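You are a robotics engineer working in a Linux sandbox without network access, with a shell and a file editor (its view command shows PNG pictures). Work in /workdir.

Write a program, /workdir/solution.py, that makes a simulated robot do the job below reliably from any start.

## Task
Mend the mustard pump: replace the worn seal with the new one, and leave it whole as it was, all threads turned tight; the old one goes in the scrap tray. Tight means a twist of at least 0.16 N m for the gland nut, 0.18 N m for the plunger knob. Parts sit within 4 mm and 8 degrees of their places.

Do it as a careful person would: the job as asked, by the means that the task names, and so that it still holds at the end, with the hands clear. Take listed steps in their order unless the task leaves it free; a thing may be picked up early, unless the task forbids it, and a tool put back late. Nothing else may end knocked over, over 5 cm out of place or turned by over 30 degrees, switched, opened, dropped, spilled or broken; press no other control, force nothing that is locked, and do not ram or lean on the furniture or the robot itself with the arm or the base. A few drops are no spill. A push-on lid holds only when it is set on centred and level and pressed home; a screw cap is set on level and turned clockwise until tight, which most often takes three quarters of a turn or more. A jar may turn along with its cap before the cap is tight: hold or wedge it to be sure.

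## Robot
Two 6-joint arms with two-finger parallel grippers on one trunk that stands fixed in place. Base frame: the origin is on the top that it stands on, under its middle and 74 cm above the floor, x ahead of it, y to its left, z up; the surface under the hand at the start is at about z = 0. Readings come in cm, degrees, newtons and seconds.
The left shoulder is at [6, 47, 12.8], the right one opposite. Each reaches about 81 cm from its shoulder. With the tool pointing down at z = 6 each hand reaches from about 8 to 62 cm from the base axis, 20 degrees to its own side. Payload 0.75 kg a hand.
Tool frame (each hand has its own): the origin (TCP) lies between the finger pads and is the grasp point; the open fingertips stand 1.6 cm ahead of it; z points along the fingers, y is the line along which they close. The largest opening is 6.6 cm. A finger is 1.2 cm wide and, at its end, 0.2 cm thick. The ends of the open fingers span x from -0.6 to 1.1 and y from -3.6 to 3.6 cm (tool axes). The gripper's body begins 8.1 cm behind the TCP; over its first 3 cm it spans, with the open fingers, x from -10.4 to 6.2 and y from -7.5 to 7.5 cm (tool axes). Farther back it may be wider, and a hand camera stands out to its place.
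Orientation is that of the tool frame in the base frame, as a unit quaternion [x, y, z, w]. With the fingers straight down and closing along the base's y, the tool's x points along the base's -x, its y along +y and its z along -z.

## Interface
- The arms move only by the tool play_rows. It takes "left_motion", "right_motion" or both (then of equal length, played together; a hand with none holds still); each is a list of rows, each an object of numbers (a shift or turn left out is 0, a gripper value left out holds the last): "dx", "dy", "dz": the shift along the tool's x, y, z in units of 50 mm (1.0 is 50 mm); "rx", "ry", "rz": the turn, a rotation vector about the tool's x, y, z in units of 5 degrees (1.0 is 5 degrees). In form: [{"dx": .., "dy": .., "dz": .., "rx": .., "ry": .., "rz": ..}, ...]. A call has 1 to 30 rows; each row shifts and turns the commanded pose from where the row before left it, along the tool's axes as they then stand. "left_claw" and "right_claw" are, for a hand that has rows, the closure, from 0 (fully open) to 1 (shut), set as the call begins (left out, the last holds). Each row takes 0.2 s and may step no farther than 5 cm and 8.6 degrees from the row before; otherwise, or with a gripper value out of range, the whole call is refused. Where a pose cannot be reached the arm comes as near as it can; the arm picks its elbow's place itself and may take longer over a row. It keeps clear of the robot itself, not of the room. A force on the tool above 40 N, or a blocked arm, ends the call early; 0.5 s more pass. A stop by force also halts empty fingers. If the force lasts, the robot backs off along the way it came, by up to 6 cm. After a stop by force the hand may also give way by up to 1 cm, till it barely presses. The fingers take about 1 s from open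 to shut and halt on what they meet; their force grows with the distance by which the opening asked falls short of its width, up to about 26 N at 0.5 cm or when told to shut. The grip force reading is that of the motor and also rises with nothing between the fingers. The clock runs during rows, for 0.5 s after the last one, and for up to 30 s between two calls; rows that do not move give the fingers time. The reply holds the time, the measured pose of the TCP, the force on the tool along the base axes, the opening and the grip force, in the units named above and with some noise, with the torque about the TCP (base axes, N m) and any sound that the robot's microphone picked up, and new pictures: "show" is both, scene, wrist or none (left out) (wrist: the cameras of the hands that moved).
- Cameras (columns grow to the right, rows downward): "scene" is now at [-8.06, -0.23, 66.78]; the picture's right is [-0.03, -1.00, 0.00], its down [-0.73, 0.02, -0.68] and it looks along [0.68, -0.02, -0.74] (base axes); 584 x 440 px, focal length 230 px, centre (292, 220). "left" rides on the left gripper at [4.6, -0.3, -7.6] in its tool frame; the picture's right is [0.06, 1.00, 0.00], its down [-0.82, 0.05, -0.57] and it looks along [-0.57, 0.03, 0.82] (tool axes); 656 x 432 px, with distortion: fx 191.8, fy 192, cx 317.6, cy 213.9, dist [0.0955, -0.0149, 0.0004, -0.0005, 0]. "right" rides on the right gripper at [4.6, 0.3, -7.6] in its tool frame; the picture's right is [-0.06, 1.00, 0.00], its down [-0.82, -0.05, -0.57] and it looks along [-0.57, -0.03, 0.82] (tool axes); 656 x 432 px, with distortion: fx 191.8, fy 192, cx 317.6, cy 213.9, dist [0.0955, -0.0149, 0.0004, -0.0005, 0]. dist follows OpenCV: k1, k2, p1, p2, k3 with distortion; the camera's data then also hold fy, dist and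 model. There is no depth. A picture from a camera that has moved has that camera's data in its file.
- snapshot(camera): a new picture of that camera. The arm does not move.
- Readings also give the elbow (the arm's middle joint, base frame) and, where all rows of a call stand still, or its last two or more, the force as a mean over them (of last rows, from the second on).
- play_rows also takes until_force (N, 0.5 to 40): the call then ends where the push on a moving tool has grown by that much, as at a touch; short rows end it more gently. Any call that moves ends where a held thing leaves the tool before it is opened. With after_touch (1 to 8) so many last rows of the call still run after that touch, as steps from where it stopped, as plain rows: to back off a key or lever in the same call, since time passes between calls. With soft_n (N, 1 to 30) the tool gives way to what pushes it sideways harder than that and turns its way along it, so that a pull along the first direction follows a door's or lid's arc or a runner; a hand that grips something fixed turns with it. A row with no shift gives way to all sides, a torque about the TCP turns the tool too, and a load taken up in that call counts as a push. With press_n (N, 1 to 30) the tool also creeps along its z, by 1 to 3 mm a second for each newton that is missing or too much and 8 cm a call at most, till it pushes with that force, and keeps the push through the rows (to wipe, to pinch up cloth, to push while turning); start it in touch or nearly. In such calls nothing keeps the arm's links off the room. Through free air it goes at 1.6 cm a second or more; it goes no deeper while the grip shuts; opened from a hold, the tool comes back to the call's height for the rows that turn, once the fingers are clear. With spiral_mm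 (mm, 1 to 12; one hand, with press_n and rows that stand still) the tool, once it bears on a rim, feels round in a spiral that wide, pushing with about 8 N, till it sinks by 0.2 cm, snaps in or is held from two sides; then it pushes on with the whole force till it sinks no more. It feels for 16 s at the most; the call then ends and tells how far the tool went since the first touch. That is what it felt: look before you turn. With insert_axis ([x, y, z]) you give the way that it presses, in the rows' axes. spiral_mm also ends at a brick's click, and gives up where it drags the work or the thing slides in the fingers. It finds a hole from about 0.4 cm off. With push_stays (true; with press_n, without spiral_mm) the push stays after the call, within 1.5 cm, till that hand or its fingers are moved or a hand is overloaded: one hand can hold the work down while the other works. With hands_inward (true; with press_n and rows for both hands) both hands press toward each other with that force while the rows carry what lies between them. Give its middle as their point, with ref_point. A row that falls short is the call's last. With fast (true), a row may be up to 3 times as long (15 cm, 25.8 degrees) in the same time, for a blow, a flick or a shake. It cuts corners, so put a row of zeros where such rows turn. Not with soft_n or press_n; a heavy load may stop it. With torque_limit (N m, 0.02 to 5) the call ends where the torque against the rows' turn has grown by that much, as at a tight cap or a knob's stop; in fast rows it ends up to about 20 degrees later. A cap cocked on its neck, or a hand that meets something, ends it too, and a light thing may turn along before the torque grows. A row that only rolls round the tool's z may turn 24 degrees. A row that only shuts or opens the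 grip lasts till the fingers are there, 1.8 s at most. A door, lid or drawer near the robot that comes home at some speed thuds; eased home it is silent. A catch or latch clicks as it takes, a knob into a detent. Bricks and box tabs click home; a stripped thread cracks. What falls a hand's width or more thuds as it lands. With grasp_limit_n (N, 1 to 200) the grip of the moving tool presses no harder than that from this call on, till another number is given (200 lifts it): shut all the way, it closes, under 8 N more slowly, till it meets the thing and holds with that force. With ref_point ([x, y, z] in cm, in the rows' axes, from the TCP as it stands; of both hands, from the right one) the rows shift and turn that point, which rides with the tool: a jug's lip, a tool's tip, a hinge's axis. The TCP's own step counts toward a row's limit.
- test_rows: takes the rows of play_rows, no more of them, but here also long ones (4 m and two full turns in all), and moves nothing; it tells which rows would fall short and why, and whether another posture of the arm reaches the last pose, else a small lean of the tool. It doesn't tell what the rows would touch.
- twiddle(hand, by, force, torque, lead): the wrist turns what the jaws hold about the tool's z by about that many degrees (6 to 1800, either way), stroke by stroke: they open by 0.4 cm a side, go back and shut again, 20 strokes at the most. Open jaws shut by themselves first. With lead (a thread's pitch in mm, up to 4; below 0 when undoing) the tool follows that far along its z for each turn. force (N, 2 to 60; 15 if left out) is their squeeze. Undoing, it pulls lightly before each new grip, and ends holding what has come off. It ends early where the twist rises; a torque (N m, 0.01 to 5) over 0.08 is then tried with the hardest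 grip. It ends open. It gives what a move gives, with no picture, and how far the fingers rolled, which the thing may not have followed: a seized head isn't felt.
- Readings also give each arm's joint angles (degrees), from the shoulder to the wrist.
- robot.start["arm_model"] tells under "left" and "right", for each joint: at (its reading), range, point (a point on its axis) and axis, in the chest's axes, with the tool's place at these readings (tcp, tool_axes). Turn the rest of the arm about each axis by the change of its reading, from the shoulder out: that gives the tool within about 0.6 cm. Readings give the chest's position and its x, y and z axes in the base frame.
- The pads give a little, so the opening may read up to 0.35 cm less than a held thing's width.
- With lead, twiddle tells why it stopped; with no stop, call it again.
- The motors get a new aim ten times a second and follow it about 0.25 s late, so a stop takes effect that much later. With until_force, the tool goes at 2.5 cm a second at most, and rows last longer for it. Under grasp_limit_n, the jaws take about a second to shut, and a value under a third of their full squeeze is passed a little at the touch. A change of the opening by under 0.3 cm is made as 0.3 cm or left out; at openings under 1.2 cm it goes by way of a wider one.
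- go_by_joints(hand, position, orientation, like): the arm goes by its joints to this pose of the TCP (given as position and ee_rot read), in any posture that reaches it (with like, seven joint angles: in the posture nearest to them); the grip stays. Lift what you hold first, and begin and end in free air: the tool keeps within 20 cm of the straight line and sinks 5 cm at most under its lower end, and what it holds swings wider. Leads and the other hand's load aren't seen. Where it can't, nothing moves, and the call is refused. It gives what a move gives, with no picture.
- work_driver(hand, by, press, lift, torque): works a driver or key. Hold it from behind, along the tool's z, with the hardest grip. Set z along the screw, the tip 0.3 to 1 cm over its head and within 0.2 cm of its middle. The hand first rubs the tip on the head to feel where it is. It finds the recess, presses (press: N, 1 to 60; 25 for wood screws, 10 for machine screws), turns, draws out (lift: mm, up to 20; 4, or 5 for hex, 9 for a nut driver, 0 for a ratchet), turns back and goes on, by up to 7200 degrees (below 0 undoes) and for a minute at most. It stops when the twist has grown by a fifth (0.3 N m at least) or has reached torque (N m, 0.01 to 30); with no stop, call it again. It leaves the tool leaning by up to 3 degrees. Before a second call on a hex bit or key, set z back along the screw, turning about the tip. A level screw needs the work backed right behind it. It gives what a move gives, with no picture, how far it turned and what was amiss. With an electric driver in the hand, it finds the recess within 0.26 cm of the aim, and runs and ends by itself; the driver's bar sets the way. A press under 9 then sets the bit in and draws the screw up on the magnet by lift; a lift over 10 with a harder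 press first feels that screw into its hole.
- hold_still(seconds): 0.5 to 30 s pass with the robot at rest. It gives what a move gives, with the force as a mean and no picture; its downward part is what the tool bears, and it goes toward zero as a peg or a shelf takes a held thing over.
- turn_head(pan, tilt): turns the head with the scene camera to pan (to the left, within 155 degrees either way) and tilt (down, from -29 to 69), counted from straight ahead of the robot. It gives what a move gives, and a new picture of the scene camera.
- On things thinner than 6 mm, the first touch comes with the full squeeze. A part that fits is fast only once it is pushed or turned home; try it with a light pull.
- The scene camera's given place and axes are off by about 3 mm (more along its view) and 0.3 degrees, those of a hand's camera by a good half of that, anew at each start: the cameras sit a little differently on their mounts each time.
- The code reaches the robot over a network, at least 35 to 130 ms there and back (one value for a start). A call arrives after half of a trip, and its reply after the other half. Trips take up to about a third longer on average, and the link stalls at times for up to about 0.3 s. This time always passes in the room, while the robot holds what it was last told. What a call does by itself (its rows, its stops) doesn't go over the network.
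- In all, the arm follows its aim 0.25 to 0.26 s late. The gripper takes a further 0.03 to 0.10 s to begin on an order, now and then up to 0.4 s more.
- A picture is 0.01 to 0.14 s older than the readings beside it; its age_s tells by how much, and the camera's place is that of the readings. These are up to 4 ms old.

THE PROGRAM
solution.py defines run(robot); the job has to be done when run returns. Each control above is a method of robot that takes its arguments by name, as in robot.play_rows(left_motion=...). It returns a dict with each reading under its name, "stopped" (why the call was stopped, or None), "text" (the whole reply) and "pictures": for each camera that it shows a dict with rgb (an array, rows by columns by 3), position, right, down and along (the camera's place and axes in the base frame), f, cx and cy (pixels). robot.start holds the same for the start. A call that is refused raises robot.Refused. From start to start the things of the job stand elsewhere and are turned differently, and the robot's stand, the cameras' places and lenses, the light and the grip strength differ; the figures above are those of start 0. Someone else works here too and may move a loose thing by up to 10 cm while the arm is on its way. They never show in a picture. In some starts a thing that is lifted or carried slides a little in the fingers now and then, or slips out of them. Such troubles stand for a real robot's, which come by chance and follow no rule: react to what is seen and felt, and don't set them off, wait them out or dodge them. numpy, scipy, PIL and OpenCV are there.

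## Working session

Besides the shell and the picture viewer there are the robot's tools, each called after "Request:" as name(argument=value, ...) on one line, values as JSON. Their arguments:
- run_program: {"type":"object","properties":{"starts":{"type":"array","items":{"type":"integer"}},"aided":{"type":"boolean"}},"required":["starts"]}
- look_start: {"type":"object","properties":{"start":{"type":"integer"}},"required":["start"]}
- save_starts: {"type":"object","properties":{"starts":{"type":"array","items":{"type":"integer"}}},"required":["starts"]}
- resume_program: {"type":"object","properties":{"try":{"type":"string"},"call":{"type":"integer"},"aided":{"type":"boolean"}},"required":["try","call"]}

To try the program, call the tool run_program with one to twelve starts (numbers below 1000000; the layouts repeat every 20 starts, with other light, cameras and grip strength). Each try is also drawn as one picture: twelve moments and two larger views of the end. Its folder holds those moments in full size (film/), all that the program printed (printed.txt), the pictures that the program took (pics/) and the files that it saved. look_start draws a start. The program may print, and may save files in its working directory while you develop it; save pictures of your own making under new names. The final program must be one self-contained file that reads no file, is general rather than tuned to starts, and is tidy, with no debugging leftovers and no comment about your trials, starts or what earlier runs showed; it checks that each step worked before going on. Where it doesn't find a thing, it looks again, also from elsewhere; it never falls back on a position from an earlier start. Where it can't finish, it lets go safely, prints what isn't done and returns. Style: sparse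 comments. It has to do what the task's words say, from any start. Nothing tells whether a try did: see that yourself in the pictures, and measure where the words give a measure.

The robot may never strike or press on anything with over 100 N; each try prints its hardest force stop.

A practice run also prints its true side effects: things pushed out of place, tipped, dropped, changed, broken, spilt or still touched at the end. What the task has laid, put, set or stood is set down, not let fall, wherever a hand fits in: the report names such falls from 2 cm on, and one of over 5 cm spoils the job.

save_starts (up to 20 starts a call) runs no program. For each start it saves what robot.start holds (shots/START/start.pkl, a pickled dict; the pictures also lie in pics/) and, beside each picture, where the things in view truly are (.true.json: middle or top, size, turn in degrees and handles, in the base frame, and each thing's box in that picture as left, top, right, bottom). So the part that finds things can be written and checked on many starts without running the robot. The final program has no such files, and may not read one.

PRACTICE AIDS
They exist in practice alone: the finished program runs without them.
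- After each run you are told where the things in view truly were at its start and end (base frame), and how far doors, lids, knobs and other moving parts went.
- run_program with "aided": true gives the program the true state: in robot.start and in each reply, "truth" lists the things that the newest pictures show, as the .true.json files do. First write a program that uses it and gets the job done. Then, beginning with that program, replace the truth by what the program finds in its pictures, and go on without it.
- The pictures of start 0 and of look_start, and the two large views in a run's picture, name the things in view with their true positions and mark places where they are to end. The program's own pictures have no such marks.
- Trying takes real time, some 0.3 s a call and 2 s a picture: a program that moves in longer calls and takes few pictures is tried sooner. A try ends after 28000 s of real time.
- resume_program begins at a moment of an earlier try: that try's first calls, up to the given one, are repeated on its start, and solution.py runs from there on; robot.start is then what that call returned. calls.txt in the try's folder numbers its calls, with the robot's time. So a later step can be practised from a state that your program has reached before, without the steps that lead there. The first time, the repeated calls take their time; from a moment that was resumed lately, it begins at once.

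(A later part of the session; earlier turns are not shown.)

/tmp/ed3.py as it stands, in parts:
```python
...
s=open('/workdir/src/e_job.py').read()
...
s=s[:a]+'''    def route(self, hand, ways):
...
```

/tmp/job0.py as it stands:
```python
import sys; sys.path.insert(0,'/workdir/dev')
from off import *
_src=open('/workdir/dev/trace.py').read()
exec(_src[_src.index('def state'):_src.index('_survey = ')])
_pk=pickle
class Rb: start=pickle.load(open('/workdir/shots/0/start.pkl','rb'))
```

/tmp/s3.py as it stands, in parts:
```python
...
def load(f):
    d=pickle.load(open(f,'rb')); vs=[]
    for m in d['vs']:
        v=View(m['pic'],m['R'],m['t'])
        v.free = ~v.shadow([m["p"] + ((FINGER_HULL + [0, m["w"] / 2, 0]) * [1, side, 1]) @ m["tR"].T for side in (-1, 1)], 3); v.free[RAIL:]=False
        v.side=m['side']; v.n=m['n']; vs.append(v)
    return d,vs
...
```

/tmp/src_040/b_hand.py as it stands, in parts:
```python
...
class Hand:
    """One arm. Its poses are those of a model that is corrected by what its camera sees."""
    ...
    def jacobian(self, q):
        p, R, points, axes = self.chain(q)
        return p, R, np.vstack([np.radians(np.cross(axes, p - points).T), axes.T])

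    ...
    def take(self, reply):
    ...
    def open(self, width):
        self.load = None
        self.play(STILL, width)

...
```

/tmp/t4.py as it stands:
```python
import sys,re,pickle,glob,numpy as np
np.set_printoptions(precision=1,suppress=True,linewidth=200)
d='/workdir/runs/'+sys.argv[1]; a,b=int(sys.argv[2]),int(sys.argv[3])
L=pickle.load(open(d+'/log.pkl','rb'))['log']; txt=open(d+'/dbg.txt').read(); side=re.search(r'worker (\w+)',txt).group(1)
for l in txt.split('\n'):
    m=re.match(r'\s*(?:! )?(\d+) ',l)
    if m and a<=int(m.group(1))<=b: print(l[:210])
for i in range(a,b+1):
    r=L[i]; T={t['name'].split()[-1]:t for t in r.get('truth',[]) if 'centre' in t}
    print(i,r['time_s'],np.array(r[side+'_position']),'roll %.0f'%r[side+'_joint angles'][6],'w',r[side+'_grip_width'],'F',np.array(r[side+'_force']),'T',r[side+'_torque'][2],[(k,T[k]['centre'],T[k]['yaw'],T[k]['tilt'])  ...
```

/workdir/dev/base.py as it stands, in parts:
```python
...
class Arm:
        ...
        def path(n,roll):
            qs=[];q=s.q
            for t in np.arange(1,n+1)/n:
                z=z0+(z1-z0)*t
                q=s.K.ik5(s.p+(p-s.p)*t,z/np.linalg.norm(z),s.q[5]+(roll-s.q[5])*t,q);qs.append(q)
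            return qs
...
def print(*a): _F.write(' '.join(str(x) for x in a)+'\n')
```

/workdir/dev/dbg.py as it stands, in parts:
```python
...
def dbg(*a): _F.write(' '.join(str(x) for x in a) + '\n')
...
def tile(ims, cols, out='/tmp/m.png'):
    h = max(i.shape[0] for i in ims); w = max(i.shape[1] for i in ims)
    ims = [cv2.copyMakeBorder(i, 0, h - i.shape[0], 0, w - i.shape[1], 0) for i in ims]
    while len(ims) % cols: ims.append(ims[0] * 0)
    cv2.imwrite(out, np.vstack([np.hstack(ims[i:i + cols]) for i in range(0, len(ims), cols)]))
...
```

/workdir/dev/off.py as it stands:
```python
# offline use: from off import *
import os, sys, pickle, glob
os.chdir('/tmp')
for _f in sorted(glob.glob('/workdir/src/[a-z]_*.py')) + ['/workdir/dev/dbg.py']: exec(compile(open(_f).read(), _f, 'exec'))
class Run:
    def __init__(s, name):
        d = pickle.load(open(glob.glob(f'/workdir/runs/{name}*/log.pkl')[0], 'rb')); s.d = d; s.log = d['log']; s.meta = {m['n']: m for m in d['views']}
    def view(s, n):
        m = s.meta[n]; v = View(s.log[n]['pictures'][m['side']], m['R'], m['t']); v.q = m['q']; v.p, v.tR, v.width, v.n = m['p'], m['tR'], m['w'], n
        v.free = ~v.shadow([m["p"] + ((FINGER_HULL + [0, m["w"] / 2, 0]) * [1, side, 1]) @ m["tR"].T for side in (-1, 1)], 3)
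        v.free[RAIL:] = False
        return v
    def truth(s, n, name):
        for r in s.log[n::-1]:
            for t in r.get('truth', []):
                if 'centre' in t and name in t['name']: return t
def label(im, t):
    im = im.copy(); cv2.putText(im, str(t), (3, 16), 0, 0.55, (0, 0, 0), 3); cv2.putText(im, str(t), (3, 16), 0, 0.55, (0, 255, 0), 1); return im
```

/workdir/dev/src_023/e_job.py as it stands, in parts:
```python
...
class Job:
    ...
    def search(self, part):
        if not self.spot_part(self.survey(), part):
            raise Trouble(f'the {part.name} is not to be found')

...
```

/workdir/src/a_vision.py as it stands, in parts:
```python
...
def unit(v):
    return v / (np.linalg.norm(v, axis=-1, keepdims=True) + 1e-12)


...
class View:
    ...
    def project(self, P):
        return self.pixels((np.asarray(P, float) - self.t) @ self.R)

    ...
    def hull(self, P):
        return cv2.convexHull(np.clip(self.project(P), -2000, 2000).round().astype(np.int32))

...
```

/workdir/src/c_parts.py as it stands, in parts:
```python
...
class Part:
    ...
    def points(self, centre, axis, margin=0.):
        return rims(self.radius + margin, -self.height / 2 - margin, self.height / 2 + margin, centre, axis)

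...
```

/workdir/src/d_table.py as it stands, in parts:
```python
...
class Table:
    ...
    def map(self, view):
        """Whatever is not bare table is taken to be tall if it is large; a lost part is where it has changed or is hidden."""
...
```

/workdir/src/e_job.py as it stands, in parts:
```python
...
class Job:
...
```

```bash
cd /workdir && python3 /tmp/t4.py 041_start140 490 514 knob;  awk '/==== +fitting the plunger knob/{f=1} f' runs/041_start140/dbg.txt | cut -c1-220 | tail -n +85 | head -70
```

```text
   490 t961 close_on([ 17.8  -14.55   0.92], [0. 0. 1.], 20) ->  [held [ 0.39 -0.    0.84] -0] T[17.9, -14.4, 1.1]/0/-65.0 p [ 17.53 -14.83   1.76] r -148 w 4.03 Fz 4.8 Tz -0.01
  493 t966 see_load(view493) -> 1.00 [held [0.51 0.01 0.63] 0] T[26.0, -5.3, 23.4]/0/-59.0
  493 t966 see_pump(view493) -> Fit([29.57 -3.21 -0.06] tilt [-0.22  0.15] lv [10.4 11.5] share [0.9 1. ]) [held [0.51 0.01 0.63] 0] T[26.0, -5.3, 23.4]/0/-59.0
  501 touch to [29.15 -3.51 21.49] err [ 0.   -0.06  0.78] Fz 7.1
   ! 502 play_rows None the right tool went since the first touch: [-0.01, 0.17, -0.05]
  502 t994 feel() ->  [held [0.51 0.01 0.63] 0] T[29.6, -2.8, 21.2]/0/-63.0 p [29.18 -3.35 21.86] r -160 w 3.95 Fz 3.3 Tz 0.04
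 504 t996 open(5.43) ->  p [28.72 -2.91 21.3 ] r -160 w 5.49 Fz 3.4 Tz -0.02
   505 t997 see_pump(view505) -> Fit([29.53 -3.19  0.03] tilt [0.05 0.08] lv [10.4  11.5  20.03] share [0.95 0.9  0.93]) [lv 20.05] T[29.5, -3.0, 21.1]/0/-64.0
   511 t1006 close_on([29.55 -3.15 21.  ], [0. 0. 1.], 17) ->  [held [-0.01  0.    0.87] -0] T[29.1, -3.2, 21.2]/30/-67.0 p [29.53 -3.11 21.88] r -161 w 4.17 Fz 6.8 Tz -0.01
   ! 513 play_rows stopped in row 3 (right hand): the torque grew by the amount asked; the commanded pose is now the measured one stopped in row 3 (right hand): the torque grew by the amount asked; the commande
  513 t1008 stroke(1, 17) -> reply [held [-0.01  0.    0.87] -0] T[29.2, -3.1, 21.3]/30/-72.0 p [29.55 -3.13 21.91] r -156 w 4.17 Fz -0.9 Tz 0.01
  514 t1009 open(5.43) ->  p [29.54 -3.19 21.91] r -156 w 5.46 Fz -7.9 Tz 0.02
490 961.0 [ 17.6 -14.6   1.6] roll -148 w 4.03 F [-0.4 -0.4  4.8] T -0.01 [('pump', [27.3, -3.0, 10.4], -89.0, 0), ('knob', [17.9, -14.4, 1.1], -65.0, 0)] None
491 962.2 [ 17.7 -14.6   6. ] roll -147 w 4.03 F [ 0.1  0.4 -8.4] T 0.01 [('pump', [27.3, -3.0, 10.4], -89.0, 0), ('knob', [18.0, -14.3, 5.5], -65.0, 1)] None
492 965.0 [25.7 -5.6 23.9] roll -160 w 4.03 F [ -7.2 -14.3  -7.1] T -0.03 [('pump', [27.3, -3.0, 10.4], -89.0, 0), ('knob', [25.9, -5.4, 23.3], -59.0, 0)] None
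493 965.8 [25.7 -5.6 23.9] roll -160 w 4.03 F [ -7.4 -14.9  -8.4] T -0.04 [('pump', [27.3, -3.0, 10.4], -89.0, 0), ('knob', [26.0, -5.3, 23.4], -59.0, 0)] None
494 967.1 [29.3 -3.2 23.2] roll -162 w 4.03 F [ -8.1 -18.5  -9.6] T -0.02 [('pump', [27.3, -3.0, 10.4], -89.0, 0), ('knob', [29.6, -3.0, 22.7], -59.0, 0)] None
495 968.4 [29.3 -3.2 23.2] roll -162 w 3.99 F [ -9.2 -17.1  -9.5] T -0.01 [('pump', [27.3, -3.0, 10.4], -89.0, 0), ('knob', [29.6, -2.9, 22.7], -59.0, 0)] None
496 969.8 [29.2 -3.  22.4] roll -162 w 3.99 F [12.  21.6  8.4] T -0.03 [('pump', [27.3, -3.0, 10.4], -89.0, 0), ('knob', [29.5, -2.7, 21.8], -59.0, 0)] None
497 971.2 [29.2 -3.4 22.7] roll -162 w 3.99 F [11.7 22.6  7.6] T 0.03 [('pump', [27.3, -3.0, 10.4], -89.0, 0), ('knob', [29.4, -3.1, 22.2], -60.0, 0)] None
498 972.8 [29.2 -3.2 22.7] roll -162 w 3.99 F [ 8.3 15.4  4. ] T -0.03 [('pump', [27.3, -3.0, 10.4], -89.0, 0), ('knob', [29.5, -2.9, 22.1], -59.0, 0)] None
499 974.2 [29.3 -3.3 22.6] roll -162 w 3.99 F [11.1 22.4  9.5] T -0.01 [('pump', [27.3, -3.0, 10.4], -89.0, 0), ('knob', [29.6, -3.1, 22.1], -60.0, 0)] None
500 975.6 [29.1 -3.4 22.6] roll -162 w 3.99 F [12.2 23.   8.3] T -0.05 [('pump', [27.3, -3.0, 10.4], -89.0, 0), ('knob', [29.4, -3.1, 22.1], -59.0, 0)] None
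501 976.8 [29.2 -3.4 22. ] roll -162 w 3.99 F [ 6.7 15.7  7.1] T 0.02 [('pump', [27.3, -3.0, 10.4], -89.0, 0), ('knob', [29.5, -3.1, 21.5], -59.0, 2)] None
502 994.3 [29.3 -3.1 21.6] roll -160 w 3.95 F [ -5.7 -19.6   3.3] T 0.04 [('pump', [27.3, -2.9, 10.4], -90.0, 0), ('knob', [29.6, -2.8, 21.2], -63.0, 0)] None
503 995.3 [29.2 -3.1 21.6] roll -160 w 3.95 F [ -6.3 -19.7   4.4] T 0.03 [('pump', [27.3, -2.9, 10.4], -90.0, 0), ('knob', [29.6, -2.8, 21.2], -63.0, 0)] None
504 996.3 [28.8 -2.7 21.1] roll -160 w 5.49 F [-0.3 -4.7  3.4] T -0.02 [('pump', [27.3, -3.0, 10.4], -90.0, 0), ('knob', [29.5, -3.0, 21.1], -64.0, 0)] None
505 997.1 [28.8 -2.7 21. ] roll -160 w 5.49 F [-0.3 -4.8  2.5] T -0.01 [('pump', [27.3, -3.0, 10.4], -90.0, 0), ('knob', [29.5, -3.0, 21.1], -64.0, 0)] None
506 999.0 [29.  -2.3 20.4] roll -161 w 5.49 F [12.  19.2  8.8] T -0.04 [('pump', [27.3, -3.0, 10.4], -90.0, 0), ('knob', [29.5, -3.0, 21.1], -62.0, 0)] None
507 1000.4 [28.9 -2.6 21.4] roll -160 w 5.46 F [11.8 21.8  8.4] T -0.01 [('pump', [27.4, -3.1, 10.4], -92.0, 0), ('knob', [29.1, -3.2, 21.2], -67.0, 30)] None
508 1001.8 [29.3 -2.7 21.7] roll -161 w 5.46 F [11.7 23.2  7.7] T -0.03 [('pump', [27.4, -3.1, 10.4], -92.0, 0), ('knob', [29.1, -3.2, 21.2], -67.0, 30)] None
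509 1003.3 [29.5 -2.9 21.7] roll -161 w 5.46 F [11.3 21.4  7.8] T -0.02 [('pump', [27.4, -3.1, 10.4], -92.0, 0), ('knob', [29.1, -3.2, 21.2], -67.0, 30)] None
510 1004.7 [29.6 -2.9 21.6] roll -161 w 5.46 F [12.6 22.3  8.5] T 0.0 [('pump', [27.4, -3.1, 10.4], -92.0, 0), ('knob', [29.1, -3.2, 21.2], -67.0, 30)] None
511 1006.3 [29.6 -2.9 21.6] roll -161 w 4.17 F [11.2 20.7  6.8] T -0.01 [('pump', [27.4, -3.1, 10.4], -92.0, 0), ('knob', [29.1, -3.2, 21.2], -67.0, 30)] None
512 1007.3 [29.6 -2.9 21.6] roll -161 w 4.17 F [0.9 2.9 2.4] T 0.02 [('pump', [27.4, -3.1, 10.4], -92.0, 0), ('knob', [29.1, -3.2, 21.2], -67.0, 30)] None
513 1008.4 [29.6 -2.9 21.6] roll -156 w 4.17 F [-0.9 -1.  -0.9] T 0.01 [('pump', [27.4, -3.2, 10.4], -92.0, 0), ('knob', [29.2, -3.1, 21.3], -72.0, 30)] stopped in row 3 (right hand): the torque grew by the amount asked; the commanded pose is now the measured one
514 1009.4 [29.6 -3.  21.6] roll -156 w 5.46 F [ -6.6 -12.7  -7.9] T 0.02 [('pump', [27.4, -3.2, 10.4], -92.0, 0), ('knob', [29.2, -3.1, 21.3], -72.0, 30)] None
!! install: the plunger knob is not seen on the pump
> recover ()
 > survey ()
> install (plunger knob)
 > fetch (right, plunger knob)
  > pick (right, plunger knob)
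   > find (right, plunger knob)
    > survey ()
    570 t1159 spot_part(view570, [29.91 -3.03 -0.  ]) -> ([49.57 -5.88  0.95]) [at None [0. 0. 1.]] T[29.3, -3.5, 21.3]/27/-40.0
     571 t1164 open(5.63) ->  p [25.92 47.36 33.  ] r -1 w 5.6 Fz -2.9 Tz 0.0
      574 t1174 spot_part(view574, [49.57 -5.88  0.95], 14) -> () [at [49.57 -5.88  0.95] [0. 0. 1.]] T[29.3, -3.5, 21.3]/27/-40.0
     574 t1174 examine(view574) -> False s0.00 [at [49.57 -5.88  0.95] [0. 0. 1.]] T[29.3, -3.5, 21.3]/27/-40.0
    574 t1174 hover() ->  [at [49.57 -5.88  0.95] [0. 0. 1.]] T[29.3, -3.5, 21.3]/27/-40.0
     578 ASTRAY [-1.1   0.49 -0.07] at [25.37 -5.45 24.93] sag [ 0.02  0.   -0.32 -0.12  0.11 -0.08] elbow 56
     579 t1196 see_pump(view579) -> Fit([29.56 -3.52 -0.03] tilt [-0.02  0.07] lv [10.4 11.5] share [0.94 0.03])
    579 t1196 on_rod() -> True [at None [0. 0. 1.]] T[29.3, -3.5, 21.3]/27/-40.0
   !! find: the plunger knob is back on the pump
  !! pick: the plunger knob is back on the pump
 !! fetch: the plunger knob is back on the pump
!! install: the plunger knob is back on the pump
> recover ()
 > survey ()
> install (plunger knob)
 584 t1209 open(5.43) ->  p [ 25.58 -47.24  33.12] r -2 w 5.42 Fz -6.0 Tz 0.03
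 > screw_on (plunger knob)
   587 t1220 see_pump(view587) -> Fit([29.58 -3.43  0.03] tilt [-0.06  0.07] lv [10.4  11.5  20.15] share [0.96 0.8  0.47]) [lv 20.18] T[29.3, -3.5, 21.3]/27/-40.0
   592 t1228 close_on([29.56 -3.4  21.13], [0. 0. 1.], 17) ->  [held [-0.07 -0.    1.04] -0] T[29.4, -3.6, 21.3]/25/-40.0 p [29.68 -3.42 22.17] r -160 w 4.17 Fz 2.4 Tz 0.03
  594 t1238 stroke(1, 17) -> reply [held [-0.07 -0.    1.04] -0] T[29.6, -3.5, 21.3]/19/1.0 p [29.65 -3.39 22.07] r 160 w 4.06 Fz 5.6 Tz 0.02
  595 t1239 open(5.43) ->  p [29.62 -3.44 22.1 ] r 160 w 5.46 Fz -8.5 Tz 0.0
   597 t1243 see_pump(view597) -> Fit([29.59 -3.42  0.03] tilt [ 0.04 -0.26] lv [10.4  11.5  20.01] share [0.93 0.46 0.38]) [lv 20.04] T[29.6, -3.5, 21.2]/21/1.0
   599 t1246 close_on([29.61 -3.52 20.99], [0. 0. 1.], 17) ->  [held [-0.02 -0.    1.02] -0] T[29.6, -3.5, 21.2]/21/1.0 p [29.65 -3.52 22.02] r -159 w 4.23 Fz -0.9 Tz 0.05
   ! 601 play_rows stopped in row 6 (right hand): the torque grew by the amount asked; the commanded pose is now the measured one stopped in row 6 (right hand): the torque grew by the amount asked; the commanded pose is 
  601 t1249 stroke(1, 17) -> reply [held [-0.02 -0.    1.02] -0] T[29.4, -3.5, 21.2]/20/-41.0 p [29.6  -3.55 22.01] r -116 w 4.23 Fz -1.9 Tz 0.02
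  602 t1250 open(5.43) ->  p [29.55 -3.61 22.03] r -116 w 5.42 Fz -7.4 Tz -0.03
   604 t1252 see_pump(view604) -> Fit([29.61 -3.35 -0.04] tilt [-0.28 -0.23] lv [10.4  11.5  20.12] share [1.   0.75 0.53]) [lv 20.08] T[29.4, -3.5, 21.2]/20/-41.0
   607 t1257 close_on([29.51 -3.44 21.03], [0. 0. 1.], 200) ->  [held [ 0.01 -0.    0.9 ] -0] T[29.4, -3.5, 21.2]/20/-41.0 p [29.47 -3.54 21.93] r -100 w 4.23 Fz -0.4 Tz 0.01
   639 t1296 open(5.43) ->  p [29.39 -3.44 21.94] r -11 w 5.42 Fz -5.8 Tz 0.01
  639 t1296 tighten() -> False [lv 20.08] T[29.4, -3.1, 21.2]/19/-130.0
   641 t1298 see_pump(view641) -> Fit([29.6  -3.49  0.  ] tilt [-0.28  0.16] lv [10.4  11.5  20.05] share [0.93 0.64 0.56]) [lv 20.05] T[29.4, -3.1, 21.2]/19/-130.0
   643 t1302 close_on([29.5  -3.43 21.  ], [0. 0. 1.], 17) ->  [held [0.09 0.   1.01] -0] T[29.4, -3.1, 21.2]/19/-129.0 p [29.38 -3.43 22.02] r -159 w 4.23 Fz 6.0 Tz -0.02
  645 t1310 stroke(1, 17) -> reply [held [0.09 0.   1.01] -0] T[29.7, -3.2, 21.7]/7/-83.0 p [29.55 -3.5  22.06] r 160 w 4.06 Fz 0.2 Tz 0.04
  646 t1312 open(5.43) ->  p [29.52 -3.55 22.07] r 160 w 5.46 Fz -5.9 Tz -0.02
   648 t1316 see_pump(view648) -> Fit([29.54 -3.44  0.01] tilt [0.06 0.01] lv [10.4  11.5  19.99] share [0.96 0.73 0.86]) [lv 20.01] T[29.6, -3.3, 21.1]/0/-84.0
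   650 t1319 close_on([29.56 -3.44 20.96], [0. 0. 1.], 17) ->  [held [0.05 0.   1.11] 0] T[29.6, -3.3, 21.1]/0/-83.0 p [29.5  -3.46 22.06] r -160 w 4.09 Fz 2.9 Tz -0.02
  652 t1326 stroke(1, 17) -> reply [held [0.05 0.   1.11] 0] T[29.6, -3.3, 21.0]/0/-43.0 p [29.56 -3.48 21.94] r 160 w 4.09 Fz -0.2 Tz 0.04
  653 t1328 open(5.43) ->  p [29.53 -3.46 21.94] r 160 w 5.42 Fz 3.3 Tz -0.02
   655 t1332 see_pump(view655) -> Fit([29.55 -3.45  0.04] tilt [0.06 0.04] lv [10.4  11.5  19.89] share [0.89 0.68 0.81]) [lv 19.93] T[29.6, -3.3, 21.0]/0/-43.0
   656 t1334 close_on([29.57 -3.43 20.88], [0. 0. 1.], 17) ->  [held [ 0.11 -0.    0.98] 0] T[29.6, -3.3, 21.0]/0/-42.0 p [29.48 -3.51 21.87] r -160 w 4.09 Fz 0.0 Tz -0.06
  658 t1343 stroke(1, 17) -> reply [held [ 0.11 -0.    0.98] 0] T[29.7, -3.4, 20.9]/0/-1.0 p [29.65 -3.64 21.77] r 160 w 4.06 Fz -3.0 Tz 0.06
  659 t1345 open(5.43) ->  p [29.64 -3.66 21.77] r 160 w 5.46 Fz -5.9 Tz 0.01
   661 t1349 see_pump(view661) -> Fit([29.68 -3.55  0.02] tilt [0.02 0.04] lv [10.4  11.5  19.79] share [0.97 0.73 0.85]) [lv 19.82] T[29.7, -3.4, 20.9]/0/-1.0
   662 t1351 close_on([29.69 -3.54 20.77], [0. 0. 1.], 17) ->  [held [0.06 0.   0.88] 0] T[29.7, -3.4, 20.9]/0/-1.0 p [29.63 -3.57 21.65] r -160 w 4.03 Fz 0.2 Tz -0.02
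  664 t1359 stroke(1, 17) -> reply [held [0.06 0.   0.88] 0] T[29.7, -3.4, 20.8]/0/39.0 p [29.66 -3.57 21.56] r 160 w 4.03 Fz -6.7 Tz 0.1
  665 t1361 open(5.43) ->  p [29.63 -3.62 21.57] r 160 w 5.42 Fz -6.7 Tz 0.01
   667 t1365 see_pump(view667) -> Fit([29.68 -3.57  0.02] tilt [-0.01  0.04] lv [10.4  11.5  19.68] share [0.95 0.68 0.83]) [lv 19.69] T[29.7, -3.4, 20.8]/0/39.0
   668 t1367 close_on([29.67 -3.56 20.64], [0. 0. 1.], 17) ->  [held [ 0.   -0.    1.06] 0] T[29.7, -3.4, 20.8]/0/39.0 p [29.66 -3.57 21.7 ] r -159 w 4.13 Fz -1.4 Tz 0.02
  670 t1374 stroke(1, 17) -> reply [held [ 0.   -0.    1.06] 0] T[29.7, -3.4, 20.7]/0/79.0 p [29.68 -3.58 21.64] r 161 w 4.13 Fz 5.1 Tz 0.01
  671 t1376 open(5.43) ->  p [29.67 -3.61 21.66] r 161 w 5.42 Fz -6.2 Tz -0.02
   673 t1380 see_pump(view673) -> Fit([29.67 -3.58  0.02] tilt [0.08 0.06] lv [10.4  11.5  19.57] share [0.96 0.73 0.86]) [lv 19.59] T[29.7, -3.4, 20.7]/0/79.0
   674 t1382 close_on([29.7  -3.56 20.54], [0. 0. 1.], 17) ->  [held [-0.02 -0.    1.13] 0] T[29.7, -3.4, 20.7]/0/80.0 p [29.71 -3.56 21.67] r -159 w 4.03 Fz 6.7 Tz 0.03
  676 t1390 stroke(1, 17) -> reply [held [-0.02 -0.    1.13] 0] T[29.7, -3.5, 20.6]/0/121.0 p [29.69 -3.61 21.66] r 160 w 4.03 Fz -0.3 Tz 0.02
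  677 t1391 open(5.43) ->  p [29.78 -3.67 21.78] r 161 w 5.42 Fz -7.6 Tz 0.06
   679 t1395 see_pump(view679) -> Fit([29.73 -3.63  0.02] tilt [0.01 0.06] lv [10.4  11.5  19.45] share [0.92 0.68 0.86]) [lv 19.47] T[29.8, -3.4, 20.6]/0/121.0
   682 t1400 close_on([29.74 -3.6  20.42], [0. 0. 1.], 17) ->  [held [0.04 0.   1.01] 0] T[29.8, -3.4, 20.6]/0/121.0 p [29.7  -3.62 21.43] r -160 w 4.06 Fz 2.3 Tz 0.0
  684 t1407 stroke(1, 17) -> reply [held [0.04 0.   1.01] 0] T[29.8, -3.4, 20.5]/0/160.0 p [29.7  -3.62 21.31] r 160 w 4.03 Fz 5.2 Tz 0.06
  685 t1408 open(5.43) ->  p [29.76 -3.65 21.31] r 161 w 5.42 Fz 0.2 Tz 0.04
   687 t1413 see_pump(view687) -> Fit([29.73 -3.62  0.02] tilt [0.   0.03] lv [10.4  11.5  19.36] share [0.96 0.77 0.85]) [lv 19.38] T[29.8, -3.4, 20.5]/0/160.0
   689 t1416 close_on([29.73 -3.61 20.33], [0. 0. 1.], 17) ->  [held [0.06 0.   0.96] 0] T[29.8, -3.4, 20.5]/0/161.0 p [29.68 -3.64 21.29] r -159 w 4.13 Fz 2.8 Tz -0.02
   ! 691 play_rows stopped in row 25 (right hand): the torque grew by the amount asked; the commanded pose is now the measured one stopped in row 25 (right hand): the torque grew by the amount asked; the commanded pose i
  691 t1424 stroke(1, 17) -> reply [held [0.06 0.   0.96] 0] T[29.8, -3.4, 20.4]/0/-99.0 p [29.79 -3.65 21.21] r 101 w 4.13 Fz -1.0 Tz -0.22
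```

```bash
cd /workdir && sed -n 464,470p runs/041_start150/calls.txt | cut -c1-400; cat > /tmp/k1.py <<'EOF'
exec(open('/tmp/job0.py').read())
import re
for d in sorted(glob.glob('/workdir/runs/041_*'))[:12]:
    L=pickle.load(open(d+'/log.pkl','rb'))['log']; txt=open(d+'/dbg.txt').read(); side=re.search(r'worker (\w+)',txt).group(1)
    class R0: start=L[0]
    H=Hand(R0,side); Q=[];T=[];P=[];W=[]
    for r in L:
        H.take(r); p,R,J=H.jacobian(H.q); w=np.r_[r[side+'_force'],r[side+'_torque']]
        Q.append(H.q); P.append(p); T.append(np.r_[np.degrees(J[:3])/100,J[3:]].T@w)
    Q,T,P=map(np.array,(Q,T,P)); dq=np.diff(Q,axis=0)
    print(d[-12:],side,'friction',[ '%.2f/%.2f'%(np.median(T[1:][(dq[:,j]>1)&(dq[:,j]<8),j]),np.median(T[1:][(dq[:,j]<-1)&(dq[:,j]>-8),j])) for j in range(6)])
    for m in re.finditer(r'(\d+) t\d+ feel\(\)',txt):
        n=int(m.group(1)); k=next(i for i in range(n,len(L)) if L[i][side+'_grip_width']>L[n][side+'_grip_width']+.8)
        print('   ',n,k,'z %.1f'%P[n,2],'tau',T[n],'before open',T[k-1],'after',T[k],'dq',Q[k]-Q[k-1],'dp',P[k]-P[k-1])
EOF
python3 /tmp/k1.py
```

```text
464 897.3 s play_rows
465 898.4 s play_rows
466 915.2 s play_rows
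467 916.1 s play_rows
468 917.1 s play_rows
469 917.8 s play_rows
470 919.6 s play_rows
041_start140 right friction ['0.02/-0.05', '-1.13/-0.53', '-4.83/1.38', '0.00/-0.02', '-0.11/-1.16', '-0.03/0.02']
    334 336 z 14.3 tau [0.14 0.9  1.32 0.04 0.46 0.01] before open [ 0.15  0.74  1.21  0.07  0.44 -0.  ] after [-0.2   0.15  0.84 -0.06  0.46 -0.  ] dq [ 0.    0.02 -0.03 -0.    0.08 -0.  ] dp [-0.01 -0.01 -0.  ]
    502 504 z 21.6 tau [-2.02 -3.82  1.56 -0.83  3.55 -0.03] before open [-1.79 -4.35  1.34 -0.79  3.67 -0.02] after [-0.96 -1.79 -0.11 -0.43  1.1   0.01] dq [ 0.62  0.65 -0.01  0.2  -0.23  0.09] dp [-0.45  0.44 -0.56]
041_start142 left friction ['-0.12/0.18', '-0.99/-0.98', '-4.67/-1.04', '0.10/-0.02', '0.03/-2.75', '-0.02/0.06']
    424 426 z 22.0 tau [ 0.27  0.95  1.5   0.09  0.94 -0.04] before open [ 0.02  0.72  1.17  0.09  0.66 -0.  ] after [0.1  1.6  3.18 0.05 2.15 0.02] dq [ 0.    0.03 -0.07 -0.    0.22  0.  ] dp [-0.03  0.05  0.  ]
041_start143 right friction ['-0.21/0.03', '-0.84/1.70', '-1.65/0.94', '0.03/0.09', '0.53/0.02', '-0.20/0.01']
    332 336 z 16.9 tau [-0.32  0.11  0.26 -0.08  0.02  0.01] before open [-0.18  3.2   4.78 -0.14  1.61  0.04] after [-0.09  0.64 -0.27 -0.19 -0.37 -0.01] dq [-0.02  0.01 -0.06  0.08  0.32 -0.01] dp [-0.05 -0.07  0.02]
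    500 514 z 21.8 tau [-0.45 -3.4  -0.57 -0.05  1.02 -0.04] before open [-0.02  1.03  0.42  0.07 -0.49  0.03] after [-0.18  0.45 -2.45 -0.02 -1.47  0.06] dq [ 0.   -0.18  0.01 -0.1  -0.11 -0.09] dp [0.04 0.06 0.08]
    502 514 z 21.8 tau [ 0.39 -3.65  0.    0.34  1.88 -0.09] before open [-0.02  1.03  0.42  0.07 -0.49  0.03] after [-0.18  0.45 -2.45 -0.02 -1.47  0.06] dq [ 0.   -0.18  0.01 -0.1  -0.11 -0.09] dp [0.04 0.06 0.08]
041_start144 left friction ['0.05/0.01', '-0.67/-0.97', '-3.80/1.59', '0.03/0.06', '-0.25/-1.56', '-0.01/0.01']
    378 380 z 15.4 tau [-0.2   0.84  2.18 -0.04  1.29  0.01] before open [-0.19  1.26  2.12 -0.02  1.03 -0.  ] after [-0.42  0.93  2.37 -0.12  1.45  0.04] dq [-0.    0.02 -0.06  0.01  0.12 -0.  ] dp [-0.01  0.02  0.01]
    521 523 z 21.8 tau [-0.13  2.86  4.28  0.09  2.63  0.01] before open [-0.15  3.01  3.99  0.05  2.21  0.  ] after [-0.35  2.53  4.17 -0.03  2.67  0.03] dq [-0.01 -0.01  0.01 -0.01  0.22 -0.  ] dp [-0.03  0.08 -0.  ]
041_start145 right friction ['0.05/-0.19', '-1.06/1.40', '-1.55/1.01', '0.20/-0.05', '-0.16/-0.01', '-0.04/0.00']
    300 302 z 14.4 tau [0.14 0.31 1.42 0.07 0.8  0.02] before open [-0.29  0.66  1.45 -0.13  0.66  0.  ] after [-0.25  0.52  1.47 -0.06  0.81  0.03] dq [ 0.    0.01 -0.01  0.   -0.01  0.  ] dp [-0.    0.01  0.  ]
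    336 338 z 15.1 tau [-0.18 -2.23 -2.14 -0.16 -0.29 -0.01] before open [-0.25 -1.93 -1.63 -0.15 -0.04 -0.  ] after [-0.28 -1.9  -1.95 -0.09 -0.29  0.02] dq [ 0.01  0.05  0.25 -0.07 -0.09 -0.28] dp [-0.02 -0.07 -0.16]
041_start146 left friction ['0.13/-0.10', '-0.83/0.23', '-4.15/0.67', '-0.08/-0.15', '0.27/-0.89', '-0.02/0.05']
    309 311 z 14.9 tau [0.36 0.93 0.99 0.22 0.22 0.01] before open [0.23 0.2  0.51 0.23 0.22 0.  ] after [ 0.38 -0.06  0.52  0.21  0.33  0.  ] dq [ 0.    0.02 -0.05 -0.    0.03  0.  ] dp [ 0.   -0.01  0.  ]
    398 414 z 20.4 tau [-0.41 -7.52 -7.11 -0.23 -2.04  0.05] before open [ 0.43 -0.43 -1.75 -0.08 -0.83  0.1 ] after [ 0.35 -0.54 -1.46 -0.05 -0.6   0.1 ] dq [ 0.   -0.01  0.01 -0.09  0.01  0.12] dp [0.01 0.01 0.01]
041_start147 left friction ['-0.05/0.03', '-1.07/-0.60', '-4.07/0.82', '0.02/0.03', '-0.65/-3.49', '-0.02/0.02']
    321 323 z 14.3 tau [-0.12  1.04  1.43  0.04  0.55  0.03] before open [-0.29  0.69  1.03 -0.03  0.41  0.03] after [ 0.44  0.98  1.67  0.1   0.77 -0.02] dq [-0.    0.   -0.01 -0.    0.08 -0.  ] dp [-0.01  0.02  0.  ]
    341 343 z 15.5 tau [ 0.4   1.78  2.74  0.18  1.34 -0.01] before open [0.48 1.33 2.31 0.25 1.19 0.03] after [-0.2   0.86  2.17 -0.04  1.31  0.03] dq [-0.   -0.01 -0.01 -0.    0.09 -0.  ] dp [-0.01  0.03  0.01]
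    467 469 z 21.8 tau [-0.04  2.6   3.93  0.03  2.37  0.02] before open [0.   2.2  3.61 0.04 2.27 0.  ] after [-0.13  2.14  3.49 -0.03  2.16 -0.  ] dq [ 0.01 -0.01  0.01 -0.01  0.21  0.  ] dp [-0.04  0.07  0.  ]
041_start149 right friction ['-0.05/-0.33', '-1.01/2.29', '-2.93/1.45', '0.03/0.05', '-0.13/-0.64', '-0.23/0.01']
    341 343 z 15.1 tau [-1.71 -0.55  0.33 -0.89  0.09 -0.01] before open [-1.06 -0.5   0.04 -0.63 -0.11 -0.04] after [-0.1  -1.15 -1.47 -0.14 -0.73 -0.02] dq [0.9  0.28 0.03 0.43 0.92 0.13] dp [-0.9   0.14 -0.27]
041_start150 right friction ['-0.08/0.10', '-1.13/-0.05', '-3.62/1.40', '0.00/-0.14', '-0.16/-1.15', '-0.03/-0.01']
    310 313 z 15.4 tau [ 0.51 -2.25 -4.1   0.23 -2.18  0.02] before open [ 0.23 -2.43 -4.86  0.01 -2.64  0.05] after [-0.07 -1.32 -3.34  0.03 -2.06 -0.01] dq [-0.11 -0.19  0.82  0.09 -0.47 -0.21] dp [-0.02 -0.18 -0.27]
    466 468 z 21.6 tau [-2.8  -7.71 -4.97 -0.94 -0.19 -0.02] before open [-2.35 -7.59 -5.   -0.75 -0.32  0.02] after [-1.4  -2.27 -0.51 -0.73  0.7   0.01] dq [ 0.79  0.28  0.99  0.12 -0.89 -0.09] dp [-0.62  0.39 -0.76]
041_start153 right friction ['-0.21/0.02', '-0.87/1.60', '-1.62/1.11', '0.09/-0.13', '0.12/-0.14', '-0.04/0.01']
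041_start156 left friction ['-0.00/0.24', '-1.13/2.07', '-4.26/1.24', '-0.12/0.05', '0.05/-2.17', '0.00/0.05']
    271 273 z 14.3 tau [-0.09  1.24  2.59  0.16  1.31  0.02] before open [ 0.46  0.39  1.94  0.33  1.22 -0.02] after [0.1  0.99 2.4  0.22 1.28 0.01] dq [-0.01  0.   -0.   -0.   -0.   -0.  ] dp [0.01 0.   0.  ]
041_start158 right friction ['0.05/0.03', '-1.15/1.85', '-1.79/0.96', '0.06/-0.18', '-0.04/-0.11', '-0.05/-0.01']
```

```bash
cd /workdir && grep -n -B3 -A42 "^DROP bush" runs/041_start143/dbg.txt | cut -c1-230; grep -n -B16 -A3 "put_on: the plunger" runs/041_start143/dbg.txt | cut -c1-230
```

```text
131- > set_down (right, [20])
132-  180 t344 stance([20]) -> [ 29.89   3.78 129.37  -2.51  49.34 -30.21] [held [0.02 0.02 1.52] -0] T[24.5, -8.0, 23.3]/0/-89.0
133-  182 t352 see_load(view182) -> 1.00 [held [0.   0.03 1.58] -0] T[31.5, -32.6, 4.4]/0/-104.0
134:DROP bush at [ 31.77 -32.4    3.14] w 0.0
135- !! set_down: the bush slipped from the fingers
136-!! remove: the bush slipped from the fingers
137-> recover ()
138- 189 t361 open(3.83) ->  p [ 31.78 -32.45   3.11] r -31 w 3.8 Fz 1.7 Tz -0.05
139- > survey ()
140-> remove (bush)
141- > pick (right, bush)
142-  > find (right, bush)
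143-   > survey ()
144-   193 t368 spot_part(view193, [24.8  -7.83  0.  ]) -> ([20.96 -5.07 11.  ], [ 32.32 -32.61   0.6 ]) [at None [0. 0. 1.]] T[31.5, -32.6, 0.6]/0/-105.0
145-     195 t379 spot_part(view195, [20.96 -5.07 11.  ], 14) -> ([20.35 -5.85 11.  ], [ 11.33 -12.53   0.6 ], [ 22.51 -11.09  11.  ]) [at [20.96 -5.07 11.  ] [0. 0. 1.]] T[31.5, -32.6, 0.6]/0/-105.0
146-    195 t379 examine(view195) -> True s1.10 [at [20.22 -6.51 11.65] [ 0.92 -0.4  -0.  ]] T[31.5, -32.6, 0.6]/0/-105.0
147-     197 t392 spot_part(view197, [20.22 -6.51 11.65], 14) -> ([22.15 -5.   11.  ], [ 21.8  -10.31  11.  ]) [at [20.22 -6.51 11.65] [ 0.92 -0.4  -0.  ]] T[31.5, -32.6, 0.6]/0/-105.0
148-    197 t392 examine(view197) -> False s0.00 [at [20.22 -6.51 11.65] [ 0.92 -0.4  -0.  ]] T[31.5, -32.6, 0.6]/0/-105.0
149-   197 t392 hover() -> [ 82.63  15.35  93.14 -28.77  74.79  96.01] [at [20.22 -6.51 11.65] [ 0.92 -0.4  -0.  ]] T[31.5, -32.6, 0.6]/0/-105.0
150-   ! 204 play_rows stopped in row 5 (right hand): the force on the tool passed its limit at 45 N (the readings are from after the stop); the commanded pose is now the measured one stopped in row 5 (right hand): the force on th
151- !! pick: the right arm was stopped: stopped in row 5 (right hand): the force on the tool passed its limit at 45 N (the readings are from after the stop); the commanded pose is now the measured one
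152-!! remove: the right arm was stopped: stopped in row 5 (right hand): the force on the tool passed its limit at 45 N (the readings are from after the stop); the commanded pose is now the measured one
153-> recover ()
154- > survey ()
155-> remove (bush)
156- > pick (right, bush)
157-  > find (right, bush)
158-     210 t435 spot_part(view210, [20.22 -6.51 11.65], 14) -> ([22.48 -4.73 11.  ], [ 20.9  -10.44  11.  ]) [at [20.22 -6.51 11.65] [ 0.92 -0.4  -0.  ]] T[31.5, -32.6, 0.6]/0/-105.0
159-    210 t435 examine(view210) -> True s1.06 [at [ 20.58 -11.28  11.67] [ 0.75  0.66 -0.  ]] T[31.5, -32.6, 0.6]/0/-105.0
160-   211 t447 hover() -> [ 85.41  -7.97 136.07 -78.25  36.5  103.73] [at [ 20.58 -11.28  11.67] [ 0.75  0.66 -0.  ]] T[31.5, -32.6, 0.6]/0/-105.0
161-  215 touch to [ 19.95 -11.84  12.71] err [0.06 0.09 0.09] Fz 1.1
162-   217 t456 open(3.80) ->  p [ 20.   -11.64  12.84] r 103 w 3.8 Fz 1.2 Tz -0.05
163-  !! close_on: the fingers closed to 0.0 cm, which is not the bush
164- !! pick: the fingers closed to 0.0 cm, which is not the bush
165-!! remove: the fingers closed to 0.0 cm, which is not the bush
166-> recover ()
167- > survey ()
168-> remove (bush)
169- > pick (right, bush)
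170-  > find (right, bush)
171-     225 t479 spot_part(view225, [ 20.58 -11.28  11.67], 14) -> ([  9.7 -11.9   0.6], [ 27.03 -10.44  11.  ]) [at [ 20.58 -11.28  11.67] [ 0.75  0.66 -0.  ]] T[31.5, -32.6, 0.6]/0/-105.0
172-    225 t479 examine(view225) -> False s0.00 [at [ 20.58 -11.28  11.67] [ 0.75  0.66 -0.  ]] T[31.5, -32.6, 0.6]/0/-105.0
173-   225 t479 hover() ->  [at [ 20.58 -11.28  11.67] [ 0.75  0.66 -0.  ]] T[31.5, -32.6, 0.6]/0/-105.0
174-   > survey ()
175-   228 t498 spot_part(view228, [ 20.58 -11.28  11.67]) -> ([21.03 -5.04 11.  ], [ 32.32 -32.59   0.6 ]) [at None [ 0.75  0.66 -0.  ]] T[31.5, -32.6, 0.6]/0/-105.0
176-     230 t509 spot_part(view230, [21.03 -5.04 11.  ], 14) -> ([ 22.35 -10.48  11.  ], [28.63 -9.22 11.  ]) [at [21.03 -5.04 11.  ] [0. 0. 1.]] T[31.5, -32.6, 0.6]/0/-105.0
382-   > find (right, plunger knob)
383-     485 t1043 open(5.63) ->  p [ 21.47 -11.17  25.35] r -160 w 5.62 Fz 3.2 Tz 0.01
384-      487 t1047 spot_part(view487, [ 17.89 -22.19   0.96], 14) -> ([ 18.07 -22.11   0.95]) [at [ 17.89 -22.19   0.96] [0. 0. 1.]] T[17.6, -22.1, 1.1]/0/-67.0
385-     487 t1047 examine(view487) -> True s1.89 [at [ 17.91 -22.16   0.95] [0. 0. 1.]] T[17.6, -22.1, 1.1]/0/-67.0
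386-    487 t1047 hover() -> [  64.97    0.81  133.83   -2.51   47.86 -151.12] [at [ 17.91 -22.16   0.95] [0. 0. 1.]] T[17.6, -22.1, 1.1]/0/-67.0
387-   490 touch to [ 17.66 -22.34   1.91] err [-0.04 -0.03 -0.1 ] Fz 3.6
388-   491 t1053 close_on([ 17.91 -22.16   0.95], [0. 0. 1.], 20) ->  [held [ 0.33 -0.    0.78] -0] T[17.6, -22.1, 1.1]/0/-67.0 p [ 17.69 -22.42   1.72] r -151 w 4.01 Fz 2.8 Tz 0.01
389- > put_on (plunger knob)
390-  494 t1058 see_load(view494) -> 1.00 [held [0.45 0.01 0.59] 1] T[21.2, -10.7, 23.5]/1/-56.0
391-  494 t1058 see_pump(view494) -> Fit([24.72 -8.02 -0.08] tilt [-0.2   0.17] lv [10.4  11.55] share [0.94 1.  ]) [held [0.45 0.01 0.59] 1] T[21.2, -10.7, 23.5]/1/-56.0
392-  499 touch to [24.38 -8.29 21.56] err [-0.03  0.    0.65] Fz 9.3
393-   ! 500 play_rows None the right tool went since the first touch: [0.0, 0.02, -0.04]
394-  500 t1081 feel() ->  [held [0.45 0.01 0.59] 1] T[24.5, -8.0, 21.1]/0/-60.0 p [24.35 -8.28 22.18] r -160 w 3.96 Fz 5.0 Tz 0.07
395-  501 touch to [24.33 -8.33 21.27] err [0.05 0.05 0.91] Fz 17.8
396-   ! 502 play_rows None the right tool went since the first touch: [0.06, 0.04, -0.05]
397-  502 t1099 feel() ->  [held [0.45 0.01 0.59] 1] T[24.6, -8.0, 21.1]/0/-58.0 p [24.44 -8.22 22.16] r -163 w 3.96 Fz 5.7 Tz 0.09
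398: !! put_on: the plunger knob does not go over the rod
399-!! install: the plunger knob does not go over the rod
400-> recover ()
401- 504 ASTRAY [ 0.5   0.13 -1.16] at [24.95 -8.09 23.44] sag [ 0.32  0.   -0.04  0.    0.27  0.12] elbow 66
```

```bash
cd /workdir && grep -n -B8 -A8 "^DROP" runs/041_start158/dbg.txt | cut -c1-250; grep -n -B10 -A2 "put_on: the spring" runs/041_start146/dbg.txt | cut -c1-230
```

```text
61-== checkpoint 2 call 88
62-====  taking off the spring
63-> remove (spring)
64- > take_off (spring)
65-  90 t177 open(3.55) ->  p [24.44 -7.59 23.48] r 0 w 3.55 Fz -5.1 Tz 0.01
66-  91 t177 see_pump(view91) -> Fit([24.41 -8.08 -0.01] tilt [-0.13 -0.01] lv [10.4 11.5] share [0.93 0.97]) [lv 15.30] T[24.5, -8.0, 17.3]/0/-90.0
67-  93 t179 see_pump(view93) -> Fit([24.46 -8.08 -0.02] tilt [-0.25 -0.05] lv [10.4 11.5] share [0.94 0.97]) [lv 15.30] T[24.5, -8.0, 17.3]/0/-90.0
68-  99 t188 close_on([24.4  -8.09 17.25], [0. 0. 1.], 20) ->  [held [-0.08  0.    0.59] -0] T[24.5, -7.9, 17.3]/0/-84.0 p [24.37 -8.17 17.84] r 0 w 2.01 Fz 4.6 Tz 0.02
69:DROP spring at [24.36 -8.1  18.61] w 2.03
70-  104 ASTRAY [-0.05 -0.01 -7.19] at [24.35 -8.1  18.61] sag [-0.05 -0.03 -2.5   0.01  2.33 -0.  ] elbow 79
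71- !! take_off: the right hand did not get where it was sent
72-!! remove: the right hand did not get where it was sent
73-> recover ()
74- > survey ()
75- > set_down (right, [20])
76-  109 t204 stance([20]) -> [ 43.99   6.32 124.82  -0.99  51.37  42.2 ]
77-  111 t211 see_load(view111) -> 1.00 [held [-0.01  0.    1.59] 1] T[28.2, -24.8, 4.7]/1/-144.0
--
258-  > pick (right, gland nut)
259-   > find (right, gland nut)
260-     334 t624 open(5.81) ->  p [ 21.05 -11.15  25.24] r -160 w 5.79 Fz 2.4 Tz -0.01
261-      336 t628 spot_part(view336, [  1.52 -20.42   1.92], 14) -> () [at [  1.52 -20.42   1.92] [0. 0. 1.]] T[1.1, -19.9, 1.9]/0/-72.0
262-     336 t628 examine(view336) -> True s1.44 [at [  1.49 -20.43   1.87] [0. 0. 1.]] T[1.1, -19.9, 1.9]/0/-72.0
263-    336 t628 hover() -> [  99.62   -1.19  134.52   -1.     49.18 -136.17] [at [  1.49 -20.43   1.87] [0. 0. 1.]] T[1.1, -19.9, 1.9]/0/-72.0
264-   342 touch to [  1.3  -20.68   2.57] err [-0.02 -0.04 -0.02] Fz 5.1
265-   343 t642 close_on([  1.49 -20.43   1.87], [0. 0. 1.], 20) ->  [held [ 0.35 -0.    0.54] -0] T[1.1, -19.8, 1.9]/0/-72.0 p [  1.3  -20.72   2.41] r -136 w 4.29 Fz 6.3 Tz 0.02
266:DROP gland nut at [  1.35 -20.6    4.08] w 4.22
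267-   348 ASTRAY [ 0.05  0.13 -2.32] at [  1.34 -20.59   4.09] sag [ 0.02 -1.27 -0.87  0.27  2.5   0.15] elbow 134
268- > put_on (gland nut)
269-  349 ASTRAY [-0.24 -0.97  2.06] at [ 20.85 -12.16  26.96] sag [ 0.04 -1.21  1.33  0.27 -1.95  0.15] elbow 75
270-  350 t652 see_load(view350) -> 0.93 [held [ 0.94 -0.02  2.18] 0] T[21.5, -11.3, 24.7]/2/-84.0
271-  350 t652 see_pump(view350) -> Fit([24.38 -8.14 -0.02] tilt [0.   0.01] lv [10.4] share [0.83]) [held [ 0.94 -0.02  2.18] 0] T[21.5, -11.3, 24.7]/2/-84.0
272-  358 touch to [23.72 -8.8  23.99] err [-0.06  0.06  0.06] Fz 5.8
273-  359 touch to [23.7  -8.83 22.65] err [-0.03 -0.09 -0.06] Fz 4.6
274-  360 touch to [23.7  -8.82 21.2 ] err [ 0.   -0.16 -0.02] Fz 5.0
288- > put_on (spring)
289-  387 t763 see_load(view387) -> 0.77 [held [0.38 0.   2.94] 1] T[24.7, 6.6, 21.6]/0/-14.0
290-  387 t763 see_pump(view387) -> Fit([24.86  2.39  0.01] tilt [-0.03  0.12] lv [10.4  11.48] share [0.97 1.  ]) [held [0.38 0.   2.94] 1] T[24.7, 6.6, 21.6]/0/-14.0
291-  393 touch to [24.82  2.76 24.72] err [-0.07  0.01  0.06] Fz 7.7
292-  394 touch to [24.83  2.8  23.38] err [ 0.06  0.11 -0.01] Fz 6.8
293-  395 touch to [24.83  2.8  21.97] err [ 0.04  0.09 -0.01] Fz 5.5
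294-  396 touch to [24.82  2.78 20.56] err [-0.01  0.04  0.45] Fz 7.7
295-  397 touch to [24.8   2.83 19.89] err [ 0.04 -0.06  1.08] Fz 19.3
296-   ! 398 play_rows None the left tool went since the first touch: [-0.25, 0.02, -0.2]
297-  398 t794 feel() ->  [held [0.38 0.   2.94] 1] T[24.2, 2.1, 17.3]/0/-14.0 p [24.6   2.81 20.75] r 164 w 2.02 Fz 18.0 Tz 0.04
298: !! put_on: the spring does not go over the rod
299-!! install: the spring does not go over the rod
300-> recover ()
```

```bash
cd /workdir && cat > /tmp/s11.py <<'EOF'
exec(open('/tmp/job0.py').read())
import re
ims=[]
for d in sorted(glob.glob('/workdir/runs/04[01]_*')):
    txt=open(d+'/dbg.txt').read(); r=None
    for m in re.finditer(r'> (?:pick|find) \(\w+, ([\w ]+)\)|examine\(view(\d+)\) -> True s([\d.]+) \[at \[(.*?)\] \[(.*?)\]\] T\[(.*?)\]',txt):
        if m.group(1): name=m.group(1); continue
        c=np.array(m.group(4).split(),float); t=np.array(m.group(6).split(','),float)
        if c[2]>9 and float(m.group(3))>.8:
            r=r or Run(os.path.basename(d)); v=r.view(int(m.group(2))); u=v.project(c[None])[0].astype(int)
            part=next(p for p in Job(Rb).parts if p.name==name); ax=np.array(m.group(5).split(),float)
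            im=v.rgb.astype(np.uint8)[...,::-1].copy(); cv2.polylines(im,[v.hull(part.points(c,unit(ax),.15))],True,(0,0,255),1)
            im=cv2.copyMakeBorder(im,70,70,70,70,0)[u[1]:u[1]+140,u[0]:u[0]+140]
            ims.append(label(cv2.resize(im,None,fx=1.5,fy=1.5),'%s %s %s %s%s'%(d[-3:],m.group(2),name[-4:],m.group(3),'T' if np.linalg.norm(c-t)<1.5 else 'F')))
print(len(ims)); tile(ims[:48],8)
EOF
python3 /tmp/s11.py
```

```text
49
```

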